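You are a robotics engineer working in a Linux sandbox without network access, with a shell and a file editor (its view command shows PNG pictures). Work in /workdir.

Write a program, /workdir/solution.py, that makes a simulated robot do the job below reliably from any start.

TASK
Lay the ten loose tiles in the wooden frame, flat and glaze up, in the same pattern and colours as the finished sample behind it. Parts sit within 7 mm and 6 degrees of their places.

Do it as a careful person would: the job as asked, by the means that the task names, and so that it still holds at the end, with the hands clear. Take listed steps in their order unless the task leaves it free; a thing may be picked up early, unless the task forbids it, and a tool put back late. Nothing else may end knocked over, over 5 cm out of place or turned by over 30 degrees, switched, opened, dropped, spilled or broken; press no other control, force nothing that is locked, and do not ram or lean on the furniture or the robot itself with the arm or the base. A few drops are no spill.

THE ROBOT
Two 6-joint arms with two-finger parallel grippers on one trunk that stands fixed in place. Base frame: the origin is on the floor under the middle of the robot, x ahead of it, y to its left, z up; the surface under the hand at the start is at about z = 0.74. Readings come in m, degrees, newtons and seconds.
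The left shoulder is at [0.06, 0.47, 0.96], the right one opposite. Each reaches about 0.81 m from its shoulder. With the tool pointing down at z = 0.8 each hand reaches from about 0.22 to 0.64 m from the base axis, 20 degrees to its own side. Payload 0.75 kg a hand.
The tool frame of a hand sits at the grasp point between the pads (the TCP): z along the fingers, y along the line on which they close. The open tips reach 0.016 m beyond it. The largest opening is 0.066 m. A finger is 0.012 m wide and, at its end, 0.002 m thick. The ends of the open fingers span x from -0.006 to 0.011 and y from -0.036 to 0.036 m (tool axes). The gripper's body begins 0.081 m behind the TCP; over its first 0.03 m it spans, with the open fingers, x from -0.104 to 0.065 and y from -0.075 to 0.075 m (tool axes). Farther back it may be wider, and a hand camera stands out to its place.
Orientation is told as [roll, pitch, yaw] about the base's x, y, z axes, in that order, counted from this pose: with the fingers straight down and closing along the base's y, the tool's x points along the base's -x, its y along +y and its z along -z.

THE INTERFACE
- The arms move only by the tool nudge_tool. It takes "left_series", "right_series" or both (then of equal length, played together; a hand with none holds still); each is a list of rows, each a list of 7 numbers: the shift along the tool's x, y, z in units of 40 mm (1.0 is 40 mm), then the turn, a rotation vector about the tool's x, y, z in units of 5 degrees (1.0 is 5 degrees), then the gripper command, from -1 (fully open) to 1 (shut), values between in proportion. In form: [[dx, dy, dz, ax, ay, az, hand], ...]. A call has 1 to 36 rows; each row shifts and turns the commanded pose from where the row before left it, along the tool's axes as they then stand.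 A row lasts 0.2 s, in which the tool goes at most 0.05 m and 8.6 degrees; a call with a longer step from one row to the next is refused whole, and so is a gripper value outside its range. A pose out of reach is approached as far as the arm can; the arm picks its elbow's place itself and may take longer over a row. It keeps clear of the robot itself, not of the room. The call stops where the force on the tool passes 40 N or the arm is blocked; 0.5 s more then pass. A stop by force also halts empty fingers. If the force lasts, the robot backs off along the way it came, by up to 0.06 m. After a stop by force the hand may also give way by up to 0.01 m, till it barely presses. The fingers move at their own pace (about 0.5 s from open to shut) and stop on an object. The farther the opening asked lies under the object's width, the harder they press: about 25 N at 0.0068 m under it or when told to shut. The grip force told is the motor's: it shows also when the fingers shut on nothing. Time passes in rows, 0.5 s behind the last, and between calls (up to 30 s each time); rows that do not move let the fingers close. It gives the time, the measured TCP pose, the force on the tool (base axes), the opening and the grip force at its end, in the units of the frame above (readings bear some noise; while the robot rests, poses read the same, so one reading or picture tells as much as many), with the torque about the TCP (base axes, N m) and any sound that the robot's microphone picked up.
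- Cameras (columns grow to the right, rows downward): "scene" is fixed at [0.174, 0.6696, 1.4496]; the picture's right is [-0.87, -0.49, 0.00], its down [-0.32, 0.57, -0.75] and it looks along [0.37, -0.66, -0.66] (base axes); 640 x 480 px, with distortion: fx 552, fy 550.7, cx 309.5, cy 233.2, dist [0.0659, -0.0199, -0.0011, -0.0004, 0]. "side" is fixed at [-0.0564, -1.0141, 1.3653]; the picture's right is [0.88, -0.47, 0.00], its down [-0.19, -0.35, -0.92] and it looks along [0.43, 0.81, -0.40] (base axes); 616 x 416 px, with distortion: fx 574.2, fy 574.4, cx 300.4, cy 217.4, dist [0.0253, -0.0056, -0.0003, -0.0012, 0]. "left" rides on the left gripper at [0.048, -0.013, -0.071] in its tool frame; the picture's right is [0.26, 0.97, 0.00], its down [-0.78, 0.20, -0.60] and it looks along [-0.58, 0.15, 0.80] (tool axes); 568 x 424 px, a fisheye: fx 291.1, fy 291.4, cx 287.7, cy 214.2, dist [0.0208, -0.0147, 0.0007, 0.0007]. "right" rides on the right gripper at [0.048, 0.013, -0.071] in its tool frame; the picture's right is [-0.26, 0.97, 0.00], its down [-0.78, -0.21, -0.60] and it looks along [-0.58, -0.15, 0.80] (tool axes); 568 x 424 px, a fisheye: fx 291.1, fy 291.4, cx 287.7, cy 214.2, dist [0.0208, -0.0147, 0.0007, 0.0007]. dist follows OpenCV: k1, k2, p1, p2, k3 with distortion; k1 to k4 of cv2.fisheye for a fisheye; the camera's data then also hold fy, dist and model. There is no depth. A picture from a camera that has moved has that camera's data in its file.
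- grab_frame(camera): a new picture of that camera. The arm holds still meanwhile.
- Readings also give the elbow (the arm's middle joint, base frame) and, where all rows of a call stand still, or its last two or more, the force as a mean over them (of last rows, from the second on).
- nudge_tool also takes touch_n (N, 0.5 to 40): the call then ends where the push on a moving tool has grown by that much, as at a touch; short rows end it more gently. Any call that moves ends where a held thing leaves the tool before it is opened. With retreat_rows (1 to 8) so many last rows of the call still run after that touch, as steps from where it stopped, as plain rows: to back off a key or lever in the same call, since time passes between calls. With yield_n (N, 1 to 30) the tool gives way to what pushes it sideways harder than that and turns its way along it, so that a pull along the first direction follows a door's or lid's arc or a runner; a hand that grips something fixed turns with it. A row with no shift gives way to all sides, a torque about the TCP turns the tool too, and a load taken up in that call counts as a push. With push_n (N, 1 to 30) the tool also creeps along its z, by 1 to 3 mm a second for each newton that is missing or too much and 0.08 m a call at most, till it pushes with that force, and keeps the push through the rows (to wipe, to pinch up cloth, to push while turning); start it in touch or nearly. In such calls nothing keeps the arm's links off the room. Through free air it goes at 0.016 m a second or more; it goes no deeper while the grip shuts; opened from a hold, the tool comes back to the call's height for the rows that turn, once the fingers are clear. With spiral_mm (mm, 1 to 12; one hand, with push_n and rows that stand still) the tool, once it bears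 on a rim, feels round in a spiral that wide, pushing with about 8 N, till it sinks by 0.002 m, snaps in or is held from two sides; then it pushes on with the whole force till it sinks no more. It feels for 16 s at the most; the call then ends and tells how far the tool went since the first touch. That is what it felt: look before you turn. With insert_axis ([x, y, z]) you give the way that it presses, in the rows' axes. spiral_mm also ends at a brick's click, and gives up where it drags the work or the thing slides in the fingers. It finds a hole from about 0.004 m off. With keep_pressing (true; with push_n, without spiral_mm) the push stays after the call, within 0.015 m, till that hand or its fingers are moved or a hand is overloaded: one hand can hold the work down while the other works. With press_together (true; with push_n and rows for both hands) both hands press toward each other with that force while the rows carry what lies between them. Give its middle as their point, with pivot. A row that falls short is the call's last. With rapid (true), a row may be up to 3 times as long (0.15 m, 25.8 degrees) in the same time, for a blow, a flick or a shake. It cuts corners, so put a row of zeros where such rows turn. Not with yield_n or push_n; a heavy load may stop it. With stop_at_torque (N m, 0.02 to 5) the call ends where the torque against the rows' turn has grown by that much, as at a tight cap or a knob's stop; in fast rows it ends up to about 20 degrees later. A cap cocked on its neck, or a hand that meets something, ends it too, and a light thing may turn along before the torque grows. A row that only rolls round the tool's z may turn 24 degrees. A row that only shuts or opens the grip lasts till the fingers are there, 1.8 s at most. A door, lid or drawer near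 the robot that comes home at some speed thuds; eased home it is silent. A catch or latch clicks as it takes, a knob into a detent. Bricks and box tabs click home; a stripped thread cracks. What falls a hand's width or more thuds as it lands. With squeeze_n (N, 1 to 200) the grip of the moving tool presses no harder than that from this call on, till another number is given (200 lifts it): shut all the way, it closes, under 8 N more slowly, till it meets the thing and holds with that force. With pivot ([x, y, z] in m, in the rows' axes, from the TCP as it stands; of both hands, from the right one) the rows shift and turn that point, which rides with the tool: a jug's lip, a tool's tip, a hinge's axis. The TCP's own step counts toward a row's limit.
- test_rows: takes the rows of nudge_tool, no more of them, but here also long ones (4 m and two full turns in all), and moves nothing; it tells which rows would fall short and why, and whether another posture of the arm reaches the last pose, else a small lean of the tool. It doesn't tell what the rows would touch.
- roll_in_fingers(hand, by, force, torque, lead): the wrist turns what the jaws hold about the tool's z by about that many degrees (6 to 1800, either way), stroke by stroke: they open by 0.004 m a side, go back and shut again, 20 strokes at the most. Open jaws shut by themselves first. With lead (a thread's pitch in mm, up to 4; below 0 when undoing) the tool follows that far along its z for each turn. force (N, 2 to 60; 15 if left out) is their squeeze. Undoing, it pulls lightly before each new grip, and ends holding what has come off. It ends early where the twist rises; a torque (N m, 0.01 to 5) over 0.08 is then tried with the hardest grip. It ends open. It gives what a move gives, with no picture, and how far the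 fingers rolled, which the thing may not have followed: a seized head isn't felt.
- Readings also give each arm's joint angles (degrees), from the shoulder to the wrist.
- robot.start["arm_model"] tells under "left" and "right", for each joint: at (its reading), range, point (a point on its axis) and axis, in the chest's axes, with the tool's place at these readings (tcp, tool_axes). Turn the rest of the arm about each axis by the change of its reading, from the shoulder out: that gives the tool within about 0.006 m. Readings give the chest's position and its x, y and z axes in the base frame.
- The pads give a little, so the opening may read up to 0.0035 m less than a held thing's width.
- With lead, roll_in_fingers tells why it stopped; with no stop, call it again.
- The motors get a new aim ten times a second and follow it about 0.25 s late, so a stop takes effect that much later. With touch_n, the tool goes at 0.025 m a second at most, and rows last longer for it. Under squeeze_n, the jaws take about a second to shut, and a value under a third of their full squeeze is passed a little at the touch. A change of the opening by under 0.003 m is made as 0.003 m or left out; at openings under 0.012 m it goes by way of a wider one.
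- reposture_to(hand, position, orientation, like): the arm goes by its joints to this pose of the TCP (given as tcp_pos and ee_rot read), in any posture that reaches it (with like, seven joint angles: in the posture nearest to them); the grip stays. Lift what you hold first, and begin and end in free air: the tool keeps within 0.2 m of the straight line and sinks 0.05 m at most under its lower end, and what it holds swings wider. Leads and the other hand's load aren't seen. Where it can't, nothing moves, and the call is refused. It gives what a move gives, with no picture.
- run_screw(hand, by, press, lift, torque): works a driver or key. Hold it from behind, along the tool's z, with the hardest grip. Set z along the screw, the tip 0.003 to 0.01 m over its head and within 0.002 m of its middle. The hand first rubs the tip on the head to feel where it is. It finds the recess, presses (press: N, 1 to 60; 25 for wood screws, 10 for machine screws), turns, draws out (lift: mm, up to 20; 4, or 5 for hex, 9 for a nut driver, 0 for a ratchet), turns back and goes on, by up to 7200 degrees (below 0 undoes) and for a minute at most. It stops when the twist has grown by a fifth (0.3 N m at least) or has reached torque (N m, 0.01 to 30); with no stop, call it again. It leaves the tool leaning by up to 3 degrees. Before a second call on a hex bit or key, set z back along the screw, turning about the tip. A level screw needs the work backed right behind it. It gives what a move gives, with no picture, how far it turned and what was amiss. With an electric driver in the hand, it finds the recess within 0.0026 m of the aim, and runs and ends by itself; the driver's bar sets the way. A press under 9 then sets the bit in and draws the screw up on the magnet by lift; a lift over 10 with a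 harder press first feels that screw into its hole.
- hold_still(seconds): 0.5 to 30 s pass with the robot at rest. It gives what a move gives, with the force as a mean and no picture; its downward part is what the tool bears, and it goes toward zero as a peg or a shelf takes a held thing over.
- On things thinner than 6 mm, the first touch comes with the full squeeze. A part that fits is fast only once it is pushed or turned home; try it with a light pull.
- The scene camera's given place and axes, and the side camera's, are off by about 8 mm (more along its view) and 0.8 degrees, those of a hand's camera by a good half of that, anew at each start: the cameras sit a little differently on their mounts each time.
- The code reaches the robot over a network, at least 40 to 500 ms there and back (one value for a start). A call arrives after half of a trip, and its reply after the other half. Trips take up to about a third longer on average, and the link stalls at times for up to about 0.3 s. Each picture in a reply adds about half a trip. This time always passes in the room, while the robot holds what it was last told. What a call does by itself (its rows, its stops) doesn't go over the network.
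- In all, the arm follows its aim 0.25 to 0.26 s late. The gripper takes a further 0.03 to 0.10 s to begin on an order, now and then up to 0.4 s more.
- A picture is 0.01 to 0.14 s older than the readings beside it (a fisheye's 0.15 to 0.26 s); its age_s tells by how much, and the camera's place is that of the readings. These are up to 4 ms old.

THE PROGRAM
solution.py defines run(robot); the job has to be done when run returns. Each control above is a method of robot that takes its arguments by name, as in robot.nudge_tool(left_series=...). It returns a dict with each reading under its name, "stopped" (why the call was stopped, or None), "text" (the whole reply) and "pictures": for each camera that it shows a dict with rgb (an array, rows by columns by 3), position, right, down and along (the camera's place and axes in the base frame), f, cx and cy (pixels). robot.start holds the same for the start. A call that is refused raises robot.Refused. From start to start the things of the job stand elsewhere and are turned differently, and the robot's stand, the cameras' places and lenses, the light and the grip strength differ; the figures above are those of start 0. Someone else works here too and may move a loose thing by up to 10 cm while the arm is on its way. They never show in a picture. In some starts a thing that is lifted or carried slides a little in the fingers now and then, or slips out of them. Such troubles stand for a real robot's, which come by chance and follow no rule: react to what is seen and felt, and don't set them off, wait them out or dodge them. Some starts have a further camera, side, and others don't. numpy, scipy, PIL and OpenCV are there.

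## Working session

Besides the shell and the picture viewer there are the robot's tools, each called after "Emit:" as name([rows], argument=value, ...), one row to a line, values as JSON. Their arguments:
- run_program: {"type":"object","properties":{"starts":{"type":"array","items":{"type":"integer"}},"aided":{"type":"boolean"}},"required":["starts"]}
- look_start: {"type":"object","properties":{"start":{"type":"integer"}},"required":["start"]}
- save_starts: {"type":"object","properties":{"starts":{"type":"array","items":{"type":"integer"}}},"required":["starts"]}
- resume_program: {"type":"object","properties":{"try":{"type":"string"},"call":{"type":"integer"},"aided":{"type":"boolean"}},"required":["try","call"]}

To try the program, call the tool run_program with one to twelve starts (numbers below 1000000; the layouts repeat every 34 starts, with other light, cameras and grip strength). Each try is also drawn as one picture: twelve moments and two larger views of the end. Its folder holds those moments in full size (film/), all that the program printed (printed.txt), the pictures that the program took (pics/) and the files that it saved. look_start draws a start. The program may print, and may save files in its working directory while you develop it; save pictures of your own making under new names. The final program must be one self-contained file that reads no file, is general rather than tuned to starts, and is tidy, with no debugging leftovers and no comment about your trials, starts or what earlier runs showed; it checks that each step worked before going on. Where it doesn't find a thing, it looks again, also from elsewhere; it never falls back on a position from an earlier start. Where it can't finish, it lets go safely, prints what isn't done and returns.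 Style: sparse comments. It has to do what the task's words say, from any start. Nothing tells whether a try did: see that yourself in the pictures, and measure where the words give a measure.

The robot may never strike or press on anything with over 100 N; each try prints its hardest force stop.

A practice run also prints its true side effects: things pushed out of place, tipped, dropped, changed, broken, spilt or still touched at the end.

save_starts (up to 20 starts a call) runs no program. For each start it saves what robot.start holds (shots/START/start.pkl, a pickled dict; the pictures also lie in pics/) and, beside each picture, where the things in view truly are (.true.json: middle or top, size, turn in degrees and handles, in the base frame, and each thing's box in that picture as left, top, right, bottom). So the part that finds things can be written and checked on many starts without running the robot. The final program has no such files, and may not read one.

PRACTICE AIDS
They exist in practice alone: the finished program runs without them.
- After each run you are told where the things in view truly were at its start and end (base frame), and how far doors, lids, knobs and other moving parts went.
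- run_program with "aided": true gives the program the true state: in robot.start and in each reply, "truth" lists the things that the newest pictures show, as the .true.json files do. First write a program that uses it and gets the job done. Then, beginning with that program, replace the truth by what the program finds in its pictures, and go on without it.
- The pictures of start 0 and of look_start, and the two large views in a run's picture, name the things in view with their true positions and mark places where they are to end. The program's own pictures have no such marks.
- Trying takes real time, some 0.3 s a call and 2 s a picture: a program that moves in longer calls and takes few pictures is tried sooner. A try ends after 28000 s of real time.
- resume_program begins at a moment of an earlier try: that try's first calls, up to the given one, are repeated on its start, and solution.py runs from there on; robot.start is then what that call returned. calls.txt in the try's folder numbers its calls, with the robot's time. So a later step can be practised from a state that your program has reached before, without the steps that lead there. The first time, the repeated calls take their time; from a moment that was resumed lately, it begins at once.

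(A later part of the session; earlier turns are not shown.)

```bash
cd /workdir && ls runs/037_start480099/pics | tail -12 && cat dev/tmp_v.py && cat dev/h1.py | head -150 && cat dev/ins.py | head -80
```

```text
503_right.json
503_right.png
506_right.json
506_right.png
510_right.json
510_right.png
513_right.json
513_right.png
515_right.json
515_right.png
518_left.json
518_left.png
import glob, cv2, numpy as np, os, sys
d=sys.argv[1]; a,b=int(sys.argv[2]),int(sys.argv[3])
L=[l.split() for l in open(d+'/calls.txt')]
G=[int(l[0]) for l in L if 'grab_frame' in l]
P=[f for f in sorted(glob.glob(d+'/pics/*.png')) if not os.path.basename(f).startswith('000')]
ims=[]
for g,f in list(zip(G,P))[a:b or None]:
    im=cv2.resize(cv2.imread(f)[:300],(256,135)); cv2.putText(im,'%d %s'%(g,f[-9:-4]),(4,130),0,0.5,(0,255,255),2); ims.append(im)
while len(ims)%5: ims.append(np.zeros_like(ims[0]))
cv2.imwrite('/workdir/view/a.png',np.vstack([np.hstack(ims[i:i+5]) for i in range(0,len(ims),5)]))
import sys, time, traceback, pickle
sys.path.insert(0, '/workdir/dev')
from dbg import Rec, overlay, dump, undump
RESUME, CUT = None, 9999
_run = run
def run(robot):
    robot = Rec(robot); L = robot.log; S = {'n': 0, 'job': None}
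    def name(t): return 'frame' if isinstance(t, Frame) else '%s%d' % (t.colour[0].upper(), t.cells) + ('#%d' % S['job'].world.tiles.index(t) if t in S['job'].world.tiles else '')
    def loc(t):
        w = S['job'].world
        s = '%s(%.1f,%.1f,%.1f y%.1f t%.1f%s fit%.2f/%d)' % (name(t), *(w.frame.local(t.p) * 1e3), (t.yaw - w.frame.yaw) / DEG, t.tilt / DEG, '' if t.flat else ' PROP', t.fit, t.shown)
        if not t.found: s += 'LOST'
        T = robot.truth or []
        fr = [x for x in T if x['name'] == 'wooden frame']
        if fr: S['fr'] = fr[0]
        c = [x for x in T if x['name'] == ('oblong tile' if getattr(t, 'cells', 0) == 2 else 'square tile')]
        if c and 'fr' in S and t is not w.frame:
            F = Frame(S['fr']['centre'], wrap(S['fr']['yaw'] * DEG, np.pi / 2))
            x = min(c, key=lambda x: np.linalg.norm(F.local(np.array(x['centre'])) - w.frame.local(t.p)))
            d = (F.local(np.array(x['centre'])) - w.frame.local(t.p)) * 1e3
            s += ' true+(%.1f,%.1f,%.1f y%.1f t%.0f)' % (*d, wrap(x['yaw'] * DEG - F.yaw - t.yaw + w.frame.yaw, t.period) / DEG, x['tilt'])
        return s
    def wrapm(cls, k, before=None, after=None):
        f = getattr(cls, k)
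        def g(self, *a, **kw):
            if before: before(self, *a, **kw)
            r = None
            try:
                r = f(self, *a, **kw); return r
            finally:
                if after: after(self, r, *a, **kw)
        setattr(cls, k, g)
    wrapm(Job, '__init__', after=lambda j, r, *a: S.update(job=j))
    def obs(w, e, view, *a, **k):
        S['n'] += 1; S['e'] = e
        overlay(view, e, 'v%03d.jpg' % robot.n)
    wrapm(World, 'observe', after=obs)
    def looked(j, r, *watched, **k):
        e = S.get('e')
        L('  look', j.arm.name[0], 'fit %.2f' % e.fit.mean() if e else 'NOFIT', 'tip', np.round(j.world.frame.local(j.arm.tip) * 1e3, 1), *[loc(t) for t in ([j.held] if j.held else []) + list(watched)])
    def prelook(j, *w, **k): dump((j, w, k), 'l%03d.pkl' % (robot.n + 1), globals())
    def pic(j, v, c):
        with open('p%03d.pkl' % robot.n, 'wb') as f: pickle.dump((robot.last['pictures'][c], robot.truth, S.get('fr')), f)
    wrapm(Job, 'picture', after=pic)
    wrapm(Job, 'look', before=prelook, after=looked)
    mf = open('moves.txt', 'w')
    def pre(a, path, free=True): S['q0'] = a.q
    def post(a, r, path, free=True):
        r2 = lambda v: np.round(v, 2).tolist()
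        print(robot.n, a.name[0], int(free), 'dq', r2((path[-1] - S['q0']) / DEG), 'miss', r2((a.q - path[-1]) / DEG), 'lag', r2((a.q - a.command) / DEG), 'mm', r2((a.tip - a.pose(path[-1])[0]) * 1e3), 'q5 %.0f' % (a.q[4] / DEG), file=mf, flush=True)
    wrapm(Arm, 'follow', before=pre, after=post)
    def mv(j, m):
        R = m.axes if isinstance(m, Push) else m.tile.R @ m.axes
        L('PUSH' if isinstance(m, Push) else 'PICK', m.arm.name, loc(m.tile), 'az%d lean%d' % (bearing(R[:, 2]) / DEG, np.arccos(-R[2, 2]) / DEG), 'cost', m.cost,
          *(['dir%d len%.1f' % (bearing(m.tile.R @ m.way) / DEG, np.linalg.norm(j.world.frame.place(m.end) - m.tile.place(m.contact)) * 1e3), 'at', m.contact * 1e3] if isinstance(m, Push) else ['pt', m.point * 1e3, 'open', m.opening * 1e3]))
    wrapm(Job, 'pick', before=mv); wrapm(Job, 'push', before=mv)
    wrapm(Job, 'drag', before=lambda j, m: L('DRAG', m.arm.name, loc(m.tile), 'lean%d' % (np.arccos(-m.axes[2, 2]) / DEG), 'to', m.end * 1e3))
    wrapm(Job, 'set_down', before=lambda j, s: L('SET', str(s), 'slot', s.middle * 1e3, 'hold', j.hold[0] * 1e3, 'gap', j.arm.gap * 1e3), after=lambda j, r, s: L('  misfit', np.array(j.world.misfit(s)) * [1e3, 1 / DEG]))
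    wrapm(Job, 'release_height', after=lambda j, r, l: L('  landing', np.round(j.world.frame.local(l.place) * 1e3, 1), 'lift', r * 1e3, 'cost', l.cost))
    wrapm(Job, 'search', before=lambda j, t: L('SEARCH', loc(t)), after=lambda j, r, t: L('  ->', loc(t)))
    wrapm(Job, 'recover', before=lambda j: L('RECOVER'))
    wrapm(Job, 'inspect', after=lambda j, r: L('INSPECTED', *['\n   %s %s' % (np.round(np.array(j.world.misfit(s)) * [1e3, 1 / DEG], 1), loc(s.tile)) for s in j.plan.slots]))
    def surveyed(j, r):
        L('SURVEY', 'frame', j.world.frame.p * 1e3, j.world.frame.yaw / DEG, 'readings', len(j.world.readings), *['\n   ' + loc(t) + str(np.round(t.hues, 2)) for t in j.world.tiles])
        for a in j.arms: L(a.name, 'err', a.error[:6] / DEG, a.error[6:9] * 1e3, a.error[9:12] / DEG, a.error[12:15] * 1e3, a.error[15:] * 1e3, 'origin', a.origin * 1e3)
        if j.plan: L(*['\n   %s <- %s' % (s, name(s.tile)) for s in j.plan.slots])
    wrapm(Job, 'survey', after=surveyed)
    wrapm(World, 'take_stock', after=lambda w, r, v: L('  stock', len(w.bodies) - 1, 'of', len(w.sighted), 'readings', len(w.readings)))
    def snap(j, slot): dump((j, slot), 's%03d.pkl' % robot.n, globals())
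    wrapm(Job, 'advance', before=snap)
    Upset.__init__ = lambda s, *a: (Exception.__init__(s, *a), L('UPSET', *a))[0]
    Stuck.__init__ = lambda s, *a: (Exception.__init__(s, *a), L('STUCK', *a))[0]
    t0 = time.process_time()
    if RESUME:
        old = undump('/workdir/runs/%s/s%03d.pkl' % RESUME[:2], globals(), robot)[0]; robot.n = RESUME[1]
        def init(j, r): j.__dict__.update(old.__dict__); S['job'] = j
        Job.__init__ = init
    def cut(j, s):
        if robot.n > CUT: raise Stuck('cut')
    wrapm(Job, 'advance', before=cut)
    try:
        _run(robot)
    except Exception:
        L(traceback.format_exc()); print(traceback.format_exc()[-600:])
    L('END cpu', time.process_time() - t0)
    print('calls', robot.n, 'clock', robot.clock)
"""stereo inspection replay"""
from rp import *
def ins(run):
    out=[]; prev=None
    for f in sorted(glob.glob('/workdir/runs/%s/l[0-9]*.pkl'%run)):
        n=int(f[-7:-4])
        if not os.path.exists(f.replace('/l','/p')): continue
        j,w,k=restore(f)
        if not j.plan or len(j.stirred)<10: prev=None; continue
        j,w,k,pic,T,fr=get(run,n); W=j.world; W.frame.parts=Frame(np.zeros(3),0).parts
        j.picture=lambda c:View(pic)
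        try: v=j.look()
        except Upset: v=None
        if prev is None or v is None: prev=v; continue
        a,prev=prev,None
        align(a,W.bodies,W.bodies,{a:full_root(0.001,0.3*DEG)},((5,1),(3,1)))
        for t in W.tiles:
            if np.abs(W.frame.local(t.p)[:2]).max()>0.11 or not t.found: continue
            e0=terr(W,t,T,fr); true=e0[4]+t.tilt/DEG; was=t.flat
            sc=[]; _o=World.oddness
            def odd(s,tile): r=_o(s,tile); sc.append((tile.flat,r,tile.fit)); return r
            _r=Edges.rate; rs=[]
            def rate(s,b): r=_r(s,b); rs.append(r); return r
            World.oddness=odd; Edges.rate=rate
            s=W.refit(v,t,0.004,3*DEG,a)
            World.oddness=_o; Edges.rate=_r
            out.append(dict(run=run,n=n,col=t.colour,cells=t.cells,true=true,was=was,flat=t.flat,s=s,sc=[r-o[1] for r,o in zip(rs,sc)],e0=e0,e=terr(W,t,T,fr)))
    return out
if __name__=='__main__':
    runs=[r.split('/')[-1] for g in sys.argv[1:] for r in sorted(glob.glob('/workdir/runs/'+g)) if r.split('/')[-1]!='016_start12']
    with mp.Pool(2) as P: R=sum(P.map(ins,runs,1),[])
    P=[r for r in R if r['true']>1.5]; F=[r for r in R if r['true']<=1.5]
    print(len(P),'single',sum(not r['was'] for r in P),'stereo',sum(not r['flat'] for r in P),'| flat',len(F),'single',sum(not r['was'] for r in F),'stereo',sum(not r['flat'] for r in F))
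    d=lambda r:r['sc'][1]-r['sc'][0]
    print('margin P',np.sort([d(r) for r in P])); print('margin F',np.sort([d(r) for r in F])[-12:], 'low s',np.sort([r['s'] for r in R])[:10])
    for r in R:
        if (r['true']>1.5)==r['flat']: print(r['run'],r['n'],r['col'],r['cells'],r['true'],np.array(r['sc']),r['e'])
    for k in('e0','e'): E=np.array([r[k] for r in F]); print(k,np.sqrt((E**2).mean(0)),np.percentile(np.linalg.norm(E[:,:2],axis=1),(50,90,99,100)),np.abs(E[:,3]).max())
```

```bash
cd /workdir/dev && cat p6_plan.py
```

```text
Grasp = collections.namedtuple("Grasp", "cost arm tile point axes opening")
Push = collections.namedtuple("Push", "cost arm tile contact normal way end axes standoff")
Landing = collections.namedtuple("Landing", "cost place R lined")

ROOM = 0.0019
PACK = 0.0024
ABREAST = 0.04
STEEPEST = 47 * DEG
SLACK = 0.003
MARGINS = (0.003, 0.0015, 0.0)


@functools.cache
def shoves(cells):
    """Straight pushes with one point, in a tile's axes: contacts, normals, ways, and the tile's pose after each mm."""
    half = Tile(np.zeros(3), 0, "white", cells).half
    rays = []
    for k, slant in itertools.product(range(4), np.arange(-20, 21, 10) * DEG):
        normal, along = heading(k * np.pi / 2), heading((k + 1) * np.pi / 2)
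        n = int((np.abs(along) @ half - 0.0065) / 0.003)
        rays += [(along * 0.003 * i - normal * half, normal, heading(k * np.pi / 2 + slant)) for i in range(-n, n + 1)]
    contacts, normals, ways = map(np.array, zip(*rays))
    gyration = 0.5 * half @ half
    shift, spin, poses = np.zeros_like(ways), np.zeros(len(ways)), []
    for _ in range(23):
        lever, normal = (np.einsum("nij,nj->ni", about_z(spin), v) for v in (contacts, normals))
        inertia = gyration + (lever ** 2).sum(1)
        step = (gyration * ways + lever * (lever * ways).sum(1)[:, None]) / inertia[:, None]
        shift, spin = shift + 0.001 * step, spin + 0.001 * np.cross(lever, ways)[:, 2] / inertia
        poses.append(np.c_[shift, spin, (step * normal).sum(1) > np.cos(30 * DEG) * np.linalg.norm(step, axis=1)])
    poses = np.stack(poses, 1)
    return contacts, normals, ways, poses[..., :3], poses[..., 3], np.logical_and.accumulate(poses[..., 4] > 0, axis=1)


def nose(R, depth, normal):
    """Where the shut fingers meet a tile's side, level from TIP, with TIP that deep under the tile's top."""
    points = hand_points(0) @ R.T
    low = points[points[:, 2] < max(depth - 0.0005, 0.001)]
    return low[low @ normal > (low @ normal).max() - 0.0007].mean(0) * LEVEL


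def far_grip(tile):
    """How far behind its middle a tile may be gripped."""
    return 0.034 if tile.cells == 2 else 0.011


def push_cost(short):
    return np.minimum(short / 0.003, 1 + short / 0.02)


def cheapest(options, surcharge):
    """The option that costs least with its surcharge, which is reckoned only as needed; None if there is none."""
    best, least = None, np.inf
    for option in sorted(options, key=lambda option: option.cost):
        if option.cost < least and (cost := option.cost + surcharge(option)) < least:
            best, least = option._replace(cost=cost), cost
    return best


class Planner:
    """Chooses grasps, places to let go and pushes, within the arms' reach and clear of other things."""

    def __init__(self, world, arms, slots):
        self.world, self.arms, self.slots, self.arm = world, arms, slots, None
        self.rng = np.random.default_rng(0)
        self.assign()

    def shortfall(self, arm, slot):
        """How far short of its slot this arm would have to let a tile go."""
        frame, shorts = self.world.frame, np.arange(0, 0.3, 0.002)
        best = shorts[-1]
        for azimuth in frame.yaw + slot.yaw + np.arange(0, 6, slot.cells * np.pi / 2):
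            tips = frame.place(slot.middle - np.outer(shorts, [1, 0, 0])) - heading(azimuth) * far_grip(slot)
            best = shorts[arm.spare(tips, leaning(azimuth, STEEPEST)) > SLACK].min(initial=best)
        return best

    def assign(self):
        """Give each slot a tile, and order the slots so that the arm nearest the hardest one packs away from itself."""
        tiles, frame = self.world.tiles, self.world.frame
        nearest = [np.argmin([np.linalg.norm(arm.shoulder - tile.p) for arm in self.arms]) for tile in tiles]
        short = np.array([[self.shortfall(arm, slot) for arm in self.arms] for slot in self.slots])
        other = np.array([[100 * (slot.cells != tile.cells) + 10 * (slot.colour != tile.colour)
                           + 0.05 * np.linalg.norm(frame.place(slot.middle) - tile.p) ** 2 for tile in tiles] for slot in self.slots])
        for i, j in zip(*linear_sum_assignment(short[:, nearest] + other)):
            self.slots[i].tile = tiles[j]
        waiting, self.slots = [self.slots[i] for i in np.argsort(-short.min(1), kind="stable")], []
        self.packing = np.array([[1, 0, 0], [0, -1 if waiting[0].middle[1] > 0 else 1, 0]])
        while waiting:
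            self.slots.append(next(slot for slot in waiting
                                   if not any(slot.borders(other, way) for other in waiting for way in self.packing)))
            waiting.remove(self.slots[-1])

    def rooms(self, slot, place):
        """Places round this one for a slot's tile, and how far it stays from each nearby wall there."""
        frame, steps = self.world.frame, np.arange(-0.008, 0.0081, 0.0005)
        places = place + np.c_[grid(steps, steps), np.zeros(len(steps) ** 2)] @ frame.R.T
        rims = places[:, None] + slot.tile.rim @ about_z(frame.yaw + slot.yaw).T - UP * 0.003
        walls = self.world.walls(slot.tile, FLOOR_Z)
        return places, gaps(rims, [box for box, gap in zip(walls, gaps(rims[len(rims) // 2], walls)) if gap.min() < 0.014]).min(-1)

    def berth(self, slot):
        """The place to lower a slot's tile into that best keeps off its neighbours, and the room left there."""
        middle = self.world.frame.place(slot.middle)
        places, room = self.rooms(slot, middle)
        best = ((np.exp(-room / 0.00055) + 0.3 * np.exp(-room / 0.002)).sum(0) + 1200 * ((places - middle) ** 2).sum(1)).argmin()
        return places[best], room[:, best].min(initial=0.01)

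    def home(self, slot):
        """A slot's middle, packed toward the tiles laid before so as to leave room for those to come."""
        ways = [way for way in self.packing if any(slot.borders(other, -way) for other in self.slots)]
        return self.world.frame.place(slot.middle + sum(way * min(self.play(slot, way) - 0.001, PACK) for way in ways))

    def snug(self, arm, slot, landing, hold):
        """The landing after sliding the lowered tile toward its home, as far as room and reach allow."""
        frame, home = self.world.frame, self.home(slot)
        if not landing.lined or np.linalg.norm(home - landing.place) > ABREAST:
            return landing
        places, room = self.rooms(slot, landing.place)
        short = np.abs((places - home) @ frame.R).sum(1) + 0.3 * np.linalg.norm(places - landing.place, axis=1)
        short += 3 * np.maximum(0.0004 - room, 0).sum(0) + (arm.spare(places - landing.R @ hold[0] + UP * 0.005, landing.R) < 0.001)
        return landing._replace(place=places[short.argmin()])

    def lack(self, arm, tile, places, yaws):
        """How much reach and finger room this arm lacks to grasp a tile that lies flat at these poses."""
        boxes, best = self.world.walls(tile, BOARD_Z), np.full(len(places), np.inf)
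        for way in np.arange(0, 6, tile.period):
            spins = about_z(yaws + way)
            tips, R = places - spins[:, :, 0] * far_grip(tile), spins @ leaning(0, STEEPEST)
            lack = np.maximum(SLACK + 0.005 - arm.spare(tips, R), 0)
            near = lack < 0.02
            room = clearance(tips[near, None] + hand_points(0.061, 0.005) @ R[near].transpose(0, 2, 1), boxes)
            lack[near] += 3 * np.maximum(0.004 - room, 0)
            best = np.minimum(best, lack + 0.03 * ~near)
        return best

    def spots(self, slot):
        """Where a slot's tile may be let go, with the cost of finishing from there: in its slot, short of it, or for the other arm."""
        world, frame, tile = self.world, self.world.frame, slot.tile
        (berth, room), shorts = self.berth(slot), np.arange(0, 0.16, 0.002)
        line, yaw = berth - np.outer(shorts, frame.R[:, 0]), frame.yaw + slot.yaw
        free = clearance(line[:, None] + tile.rim @ about_z(yaw).T, world.walls(tile, FLOOR_Z)) > min(room, 0.0015) - 0.0012
        free = np.logical_and.accumulate(free | (shorts == 0))
        places, yaws, costs, lined = line[free], np.full(free.sum(), yaw), push_cost(shorts[free]), free.sum()
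        aside = grid(np.arange(-0.09, 0.07, 0.02), np.arange(-0.33, 0.34, 0.02))
        aside = frame.place(np.c_[aside, np.zeros(len(aside))])
        aside[:, 2] = world.level(aside) + THICK / 2
        for yaw, level in itertools.product(frame.yaw + np.arange(0, tile.period, np.pi / 2), (BOARD_Z, FLOOR_Z)):
            rims = aside[:, None] + tile.rim @ about_z(yaw).T
            free = (world.level(rims) == level).all(1) & (clearance(rims, world.walls(tile, level)) > 0.004)
            free &= gaps(rims - UP * 0.02, world.walls(tile, level)[1:]).min(axis=(0, 2)) > 0.012
            places, yaws, costs = np.r_[places, aside[free]], np.r_[yaws, [yaw] * free.sum()], np.r_[costs, [12] * free.sum()]
        for arm in self.arms:
            onward = 2.6 + push_cost(self.shortfall(arm, slot)) + np.linalg.norm(places - berth, axis=1)
            better = np.flatnonzero(onward < costs)
            if len(better):
                better = better[self.lack(arm, tile, places[better], yaws[better]) == 0]
                costs[better] = onward[better]
        return places, yaws, costs, lined

    def landing(self, arm, tile, hold, spots, now, slack):
        """The best of the spots that the arm reaches with the tile held so, turning little from the tool axes now."""
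        places, yaws, costs, lined = spots
        options = []
        for way in np.arange(0, 6, tile.period):
            R = about_z(yaws + way) @ hold[1].T
            spare = arm.spare(places - R @ hold[0] + UP * 0.005, R)
            swing = np.arccos(np.clip(((R * now).sum((1, 2)) - 1) / 2, -1, 1))
            cost = costs + 0.1 * swing + 0.5 * np.clip(1 - spare / 0.025, 0, 1) + np.where(spare < slack, np.inf, 0)
            options.append(Landing(cost.min(), places[cost.argmin()], R[cost.argmin()], cost.argmin() < lined))
        return min(options, key=lambda option: option.cost)

    def grasps(self, tile, margin):
        boxes = self.world.boxes(tile)
        backs = np.array([0, 0.4, 0.7, 1] if tile.cells == 2 else [0, 0.5, 1]) * far_grip(tile)
        backs = backs if tile.flat else np.r_[backs, -backs[1:], 1.3 * backs[-1]]
        leans = np.linspace(23 * DEG, STEEPEST, 5)
        for arm, way, lean, back in itertools.product(self.arms, np.arange(0, 6, tile.period), leans, backs):
            point, axes = UP * max(0.003 - margin, 0) * 0.7 - heading(way) * back, leaning(way, lean)
            tip, R = tile.place(point), tile.R @ axes
            spare = arm.spare(tip, R)
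            if spare < SLACK:
                continue
            rooms = clearance(tip + np.array([hand_points(o) for o in (WIDTH, 0.057, 0.061, OPEN)]) @ R.T, boxes)
            room, opening = max((min(room, rooms[0], (o - WIDTH) / 2, 0.004), o) for room, o in zip(rooms[1:], (0.057, 0.061, OPEN)))
            if room >= margin:
                cost = (0.2 * ((lean - 32 * DEG) / (15 * DEG)) ** 2 + 0.3 * (back / far_grip(tile)) ** 2 + 300 * (0.004 - room)
                        + 0.3 * max(1 - spare / 0.025, 0) + 10 * (OPEN - opening))
                yield Grasp(cost, arm, tile, point, axes, opening)

    def transfer(self, slot, margin):
        """The grasp from which the tile gets into its slot most easily."""
        tile, spots = slot.tile, self.spots(slot)

        def landing(grasp):
            return self.landing(grasp.arm, tile, (-grasp.point @ grasp.axes, grasp.axes.T), spots, tile.R @ grasp.axes, SLACK)

        def strain(grasp):
            _, place, R, _ = landing(grasp)
            return (grasp.arm.strain(tile.place(grasp.point), tile.R @ grasp.axes)
                    + grasp.arm.strain(place + R @ (grasp.point @ grasp.axes) + UP * 0.005, R))

        return cheapest([grasp._replace(cost=grasp.cost + landing(grasp).cost + self.jitter(slot))
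                         for grasp in self.grasps(tile, margin)], strain)

    def jitter(self, slot):
        """Varies the choice once a slot has taken many tries."""
        return 0.1 * max(slot.tries - 4, 0) * self.rng.random()

    def stance(self, tile, contact, normal, way, length, margin):
        """The best way for shut fingers to make this push, given in the tile's axes, or None."""
        boxes, options = self.world.boxes(tile), []
        depth = 0.0026 + 0.7 * margin
        touch = tile.place(contact + UP * THICK / 2) - UP * depth
        normal, direction = heading(bearing(tile.R @ normal)), heading(bearing(tile.R @ way))
        for arm, swing, lean in itertools.product(self.arms, np.arange(-75, 76, 25) * DEG, np.array([5, 15, 26, 37, 47, 54]) * DEG):
            R = leaning(bearing(touch - arm.shoulder) + swing, lean)
            if arm.spare(touch + direction * length, R) < SLACK - 0.012:
                continue
            shallow, ahead, deep = (nose(R, depth + d, normal) for d in (-0.0015, 0, 0.0015))
            track = touch - ahead + np.outer([-0.007, -0.004, -0.002, length / 2, length], direction)
            spare = arm.spare(track, R).min()
            if spare < SLACK:
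                continue
            rooms = clearance(track[:, None] + hand_points(0) @ R.T, boxes)
            room, standoff = max((min(rooms[i:].min(), standoff, 0.004), standoff) for i, standoff in enumerate((0.007, 0.004, 0.002)))
            if room >= margin:
                cost = (80 * np.linalg.norm(deep - shallow) + 300 * (0.004 - room)
                        + 0.4 * max(1 - spare / 0.04, 0) + 0.4 * (lean > STEEPEST)
                        + (0.2 * np.linalg.norm(turn_of(R @ arm.pose()[1].T)) if arm is self.arm else 0.5 + 0.1 * abs(swing)))
                end = self.world.frame.local(touch + direction * length)
                options.append(Push(cost, arm, tile, tile.local(touch), normal @ tile.R, direction @ tile.R, end, R, standoff))
        return cheapest(options, lambda push: push.arm.strain(touch, push.axes))

    def shove(self, tile, error, margin, care=1.0):
        """The push that most lessens error(places, yaws) without running the tile into anything; less care lets it rub along."""
        contacts, normals, ways, shifts, spins, sticks = shoves(tile.cells)
        now = error(tile.p[None], np.array([tile.yaw]))[0]
        steps = np.array([1, 2, 3, 4, 5, 7, 9, 11, 13, 16, 19, 22])
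        places, yaws = tile.place(shifts[:, steps]), tile.yaw + spins[:, steps]
        walls, outline = self.world.walls(tile, tile.p[2] - THICK / 2), tile.rim[::5] - UP * 0.02
        walls = [box for box, gap in zip(walls, gaps(tile.place(tile.rim), walls)) if gap.min() < 0.04]
        room = clearance(places.reshape(-1, 1, 3) + outline @ about_z(yaws.ravel()).transpose(0, 2, 1), walls).reshape(yaws.shape)
        squeeze = np.maximum.accumulate(np.maximum(min(clearance(tile.place(outline), walls), 0) - room, 0), axis=1)
        cost = error(places.reshape(-1, 3), yaws.ravel()).reshape(yaws.shape) + 2 * care * squeeze + 0.00002 * steps
        cost = np.where(sticks[:, steps] & (squeeze < 0.0025), cost, np.inf) + 0.01 * (1 - (ways * normals).sum(1))[:, None]
        refused = []
        for i, j in zip(*np.unravel_index(np.argsort(cost, axis=None), cost.shape)):
            if cost[i, j] > now - care * min(0.25 * now, 0.004) or len(refused) > 30:
                return None
            length = 0.001 * (steps[j] + 1)
            if not any(np.linalg.norm(contacts[i] - contact) < 0.007 and length > 0.6 * other for contact, other in refused):
                push = self.stance(tile, contacts[i], normals[i], ways[i], length, margin)
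                if push:
                    return push
                refused.append((contacts[i], length))
        return None

    def play(self, slot, way):
        """How far a slot's tile can go that way before its row is packed against the rail."""
        beyond = [self.play(other, way) + PITCH - WIDTH for other in self.slots if slot.borders(other, way)]
        return min(beyond, default=FRAME_IN - (CELLS * PITCH - PITCH + WIDTH) / 2)

    def widen(self, slot, berth, margin):
        """A push that moves a laid neighbour out of a slot that is too tight."""
        frame, options = self.world.frame, []
        middle = frame.local(berth)
        for axis in (0, 1):
            faces, found = [FRAME_IN - sign * middle[axis] for sign in (1, -1)], []
            for sign, other in itertools.product((1, -1), self.slots):
                way = sign * np.eye(3)[axis]
                if other.done and slot.borders(other, way):
                    rim = frame.local(other.tile.place(other.tile.rim))
                    face = ((rim - middle) @ way)[np.abs(rim - middle)[:, 1 - axis] < slot.half[1 - axis] + 0.002].min(initial=1)
                    gain = (other.middle - middle) @ way - other.half[axis] + min(self.play(other, way), 0.004) - face
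                    faces.append(face)
                    found += [(gain, other.tile, way)] * (slot.widened.count(other.tile) < 2)
            lack = ROOM + slot.half[axis] - min(faces)
            options += [(min(gain, 2 * lack + 0.002), tile, way) for gain, tile, way in found if lack > 0]
        for gain, tile, way in sorted(options, key=lambda option: -option[0]):
            if gain < 0.0012:
                break
            normal = np.round(way @ frame.R.T @ tile.R)
            across = np.cross(UP, normal)
            within = np.abs(np.cross(UP, way)) @ slot.half
            for edge in (0.011, 0.018, 0.025):
                aside = np.clip(0, *(tile.local(berth) @ across + np.array([edge - within, within - edge])))
                push = self.stance(tile, across * aside - normal * tile.half, normal, normal, gain + 0.0005, margin)
                if push:
                    slot.widened.append(tile)
                    return push
        return None

    def downhill(self, tile, goal, extra, margin):
        """A push on the raised side of a propped tile, on to the goal and that much farther, as far as there is room."""
        normals = [heading(k * np.pi / 2) for k in range(4)]
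        normals.sort(key=lambda normal: tile.R[2] @ (normal * tile.half) - 0.5 * np.clip(tile.local(goal) @ normal, -0.01, 0.01))
        for normal in normals[:2]:
            way, front = heading(bearing(tile.R @ normal)), tile.rim[tile.rim @ normal > (tile.rim @ normal).max() - 1e-6]
            runs = np.linspace(0, np.clip((goal - tile.p) @ way, 0, 0.02) + extra, 20)
            room = clearance(tile.place(front) - UP * 0.02 + runs[:, None, None] * way, self.world.walls(tile, self.world.level(tile.p)))
            length = runs[np.logical_and.accumulate(room > min(room[0], 0) - 0.004)][-1]
            push = self.stance(tile, -normal * tile.half, normal, normal, length, margin)
            if push:
                return push
        return None

    def progress(self, slot, margin):
        """The grasp or push that brings a slot's tile nearer to its place, or None."""
        frame, tile = self.world.frame, slot.tile
        (berth, room), (off, turned) = self.berth(slot), self.world.misfit(slot)
        goal, care = self.home(slot) if off < ABREAST else berth, 1.0 if margin else 0.3

        def error(places, yaws):
            spin = np.abs(wrap(yaws - frame.yaw - slot.yaw, tile.period))
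            return np.abs((places - goal) @ frame.R[:, :2]).sum(1) + 0.8 * care * spin * np.linalg.norm(tile.half)

        if room < ROOM and off > 0.02 and len(slot.widened) < 5 and (push := self.widen(slot, berth, margin)):
            return push
        if not tile.flat and off < 0.018 and turned < 15 * DEG and slot.tries % 5:
            if push := self.downhill(tile, berth, 0.003 + turned * tile.half[0], margin):
                return push
        grasp = self.transfer(slot, margin)
        if tile.flat and tile.carrier is frame:
            cost = push_cost(error(tile.p[None], np.array([tile.yaw]))[0])
            if (grasp is None or cost < 2 + grasp.cost - self.jitter(slot)) and (push := self.shove(tile, error, margin, care)):
                return push
        return grasp

    def dislodge(self, slot, margin):
        """A push that makes a tile easier to grasp, or None; near its slot only one that makes it easy."""
        def lack(places, yaws):
            least = np.min([self.lack(arm, tile, places, yaws) for arm in self.arms], axis=0)
            return least if self.world.misfit(slot)[0] > ABREAST else 0.02 * (least > 0)

        tile = slot.tile
        return self.shove(tile, lack, margin) if tile.flat else self.downhill(tile, tile.p, 0.015, margin)

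    def next_move(self, slot):
        """The move with the most room for the fingers; None if there is none, or no easy one for a tile that is nearly in place."""
        if self.world.seated(slot, *LOOSE):
            return self.progress(slot, MARGINS[0])
        options = list(itertools.product((self.progress, self.dislodge), MARGINS))
        if slot.tries % 6 == 0:
            options.sort(key=lambda option: -option[1])
        return next(filter(None, (move(slot, margin) for move, margin in options)), None)
```

```bash
cd /workdir && cat > dev/tmp_e.py <<'E'
import cv2,numpy as np
d='/workdir/runs/037_start480099/'
a=[cv2.resize(cv2.imread(d+'pics/'+f),None,fx=1.5,fy=1.5,interpolation=cv2.INTER_CUBIC) for f in('515_right.png','518_left.png')]
e=cv2.imread(d+'film/11_629s.png'); h,w=e.shape[:2]
e=cv2.resize(e[int(h*.42):int(h*.85),int(w*.3):int(w*.72)],(852,636),interpolation=cv2.INTER_CUBIC)
cv2.imwrite('/workdir/view/a.png',np.vstack([np.hstack(a),np.hstack([e,np.zeros_like(e)])]))
E
python dev/tmp_e.py; cat dev/rp.py | head -60; cat dev/dbg.py; cat dev/o.py; du -sh runs; df -h /workdir | tail -1; ls runs | wc -l; for r in 020 021 022 023 024 025 026 027 028; do echo $r $(ls -d runs/${r}_* 2>/dev/null| wc -l) $(ls runs/${r}_*/l[0-9]*.pkl 2>/dev/null | wc -l); done
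```

```text
"""replay looks: rp.py TAG MODE RUNGLOB ; MODE held|all"""
import os; os.environ['OMP_NUM_THREADS']=os.environ['OPENBLAS_NUM_THREADS']='1'
from fm import *
cv2.setNumThreads(1)
import multiprocessing as mp
def terr(w,t,T,fr):
    c=[x for x in T if x['name']==('oblong tile' if t.cells==2 else 'square tile')]
    if not c or not fr: return None
    F=Frame(fr['centre'],wrap(fr['yaw']*DEG,np.pi/2))
    x=min(c,key=lambda x:np.linalg.norm(F.local(np.array(x['centre']))-w.frame.local(t.p)))
    d=(F.local(np.array(x['centre']))-w.frame.local(t.p))*1e3
    return np.r_[d,wrap(x['yaw']*DEG-F.yaw-t.yaw+w.frame.yaw,t.period)/DEG,x['tilt']-t.tilt/DEG]
def one(run):
    out=[]; hold=None
    for f in sorted(glob.glob('/workdir/runs/%s/l[0-9]*.pkl'%run)):
        n=int(f[-7:-4])
        if not os.path.exists(f.replace('/l','/p')): continue
        j=restore(f)[0]
        if not j.held: hold=None
        if MODE=='held' and not j.held or not j.plan: continue
        j,w,k,pic,T,fr=get(run,n)
        j.picture=lambda c:View(pic); j.world.frame.parts=Frame(np.zeros(3),0).parts
        if j.held and hold is not None and hold[0]==j.world.tiles.index(j.held): j.hold=hold[1]
        if os.environ.get('PERT') and j.held:
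            if hold is None: pass
            else: j.hold=restore(f)[0].hold
            g=np.random.default_rng(n); Q=turn([0,g.normal()*5*DEG,0]); ax=j.hold[1][:,0] if abs(j.hold[1][1,0])<0.7 else j.hold[1][:,1]
            j.hold=Q@(j.hold[0]+ax*g.normal()*0.005+j.hold[1][:,2]*g.normal()*0.0015),Q@j.hold[1]
        t0=time.process_time(); up=''
        try: j.look(*w,**k)
        except Upset as e: up=str(e)
        if j.held: hold=j.world.tiles.index(j.held),j.hold
        for t in ([j.held] if j.held else list(w)):
            e=terr(j.world,t,T,fr)
            out.append(dict(run=run,n=n,held=t is j.held,e=e,fit=t.fit,shown=t.shown,loc=j.world.frame.local(t.p),up=up,cpu=time.process_time()-t0,col=t.colour,cells=t.cells,missed=[b.missed for b in [j.world.frame]+j.world.tiles]))
    return out
if __name__=='__main__':
    TAG,MODE=sys.argv[1:3]
    runs=[r.split('/')[-1] for g in sys.argv[3:] for r in sorted(glob.glob('/workdir/runs/'+g)) if r.split('/')[-1]!='016_start12']
    with mp.Pool(2) as P: R=sum(P.map(one,runs,1),[])
    pickle.dump(R,open('rp_%s.pkl'%TAG,'wb'))
    for held in(True,False):
        S=[r for r in R if r['held']==held and r['e'] is not None and np.abs(r['loc'][:2]).max()<0.12 and not r['up']]
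        if not S: continue
        E=np.array([r['e'] for r in S]); d=np.linalg.norm(E[:,:2],axis=1)
        print('held' if held else 'lying',len(S),'rms',np.sqrt((np.clip(E,-8,8)**2).mean(0)),'xy pct50/90/99',np.percentile(d,(50,90,99)),'>2.5:',(d>2.5).sum(),'tilt>3:',(abs(E[:,4])>3).sum(),'fit %.2f'%np.mean([r['fit'] for r in S]),'cpu %.2f'%np.mean([r['cpu'] for r in S]))
    print('upsets',[(r['run'][4:],r['n']) for r in R if r['up']],'missed',sum(max(r['missed'])>0 for r in R),'frame missed',sum(r['missed'][0]>0 for r in R))
import numpy as np, cv2, pickle
class Rec:
    """logs calls"""
    def __init__(s,robot): s._r=robot; s.start=robot.start; s.Refused=robot.Refused; s.truth=robot.start.get('truth'); s.f=open('log.txt','w'); s.n=0; s.clock=0; s.g=open('replies.txt','w')
    def __getattr__(s,k):
        if k.startswith('__'): raise AttributeError(k)
        fn=getattr(s._r,k)
        def call(**a):
            r=s.last=fn(**a); s.n+=1
            print('#%d'%s.n,k,{x:(len(y) if 'series' in x else y) for x,y in a.items()},'' if k=='grab_frame' else r.get('text','').replace('\n',' | '),file=s.g,flush=True)
            if r.get('truth'): s.truth=r['truth']
            if r.get('clock'): s.clock=r['clock']
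            if r.get('stopped'): s.log('STOP',r['stopped'])
            for l in r.get('text','').split('\n'):
                if 'sound' in l.lower() or 'heard' in l.lower(): s.log('SOUND',l)
            return r
        return call
    def __getstate__(s): return {}
    def log(s,*a):
        print('[%d %.0fs]'%(s.n,s.clock),*[np.round(x.astype(float),1 if np.abs(x).max()>30 else 2).tolist() if isinstance(x,np.ndarray) else (round(float(x),2) if isinstance(x,(float,np.floating)) else x) for x in a],file=s.f,flush=True)
def overlay(view,e,name,k=1):
    im=cv2.resize(view.rgb.astype(np.uint8),None,fx=k,fy=k,interpolation=cv2.INTER_CUBIC)
    if e is not None and e.count:
        for p,f in zip(e.px,e.fit):
            cv2.circle(im,tuple(int(round(v*8)) for v in((p+.5)*k-.5)),10,(0,255,0) if f>0.3 else(255,0,0),-1,cv2.LINE_AA,3)
    if name: cv2.imwrite(name,im[:,:,::-1],[cv2.IMWRITE_JPEG_QUALITY,85])
    return im

def dump(obj,path,G):
    class P(pickle.Pickler):
        def persistent_id(s,o):
            if isinstance(o,type) and o.__name__ in('Job','World','Planner','Arm','Friction','Body','Tile','Frame','Slot','View'): return o.__name__
            if isinstance(o,Rec): return 'robot'
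            if isinstance(o,G['View']): return 'none'
            if isinstance(o,dict) and 'pictures' in o and o['pictures']: return ('state',{k:v for k,v in o.items() if k!='pictures'})
    with open(path,'wb') as f: P(f).dump(obj)
def undump(path,G,robot):
    class U(pickle.Unpickler):
        def persistent_load(s,k): return k[1] if isinstance(k,tuple) else robot if k=='robot' else None if k=='none' else G[k]
    return U(open(path,'rb')).load()
17G	runs
/dev/vda        252G   19G   64G  23% /
157
020 4 696
021 2 0
022 12 1665
023 3 0
024 8 1276
025 6 1027
026 6 757
027 4 832
028 4 616
```

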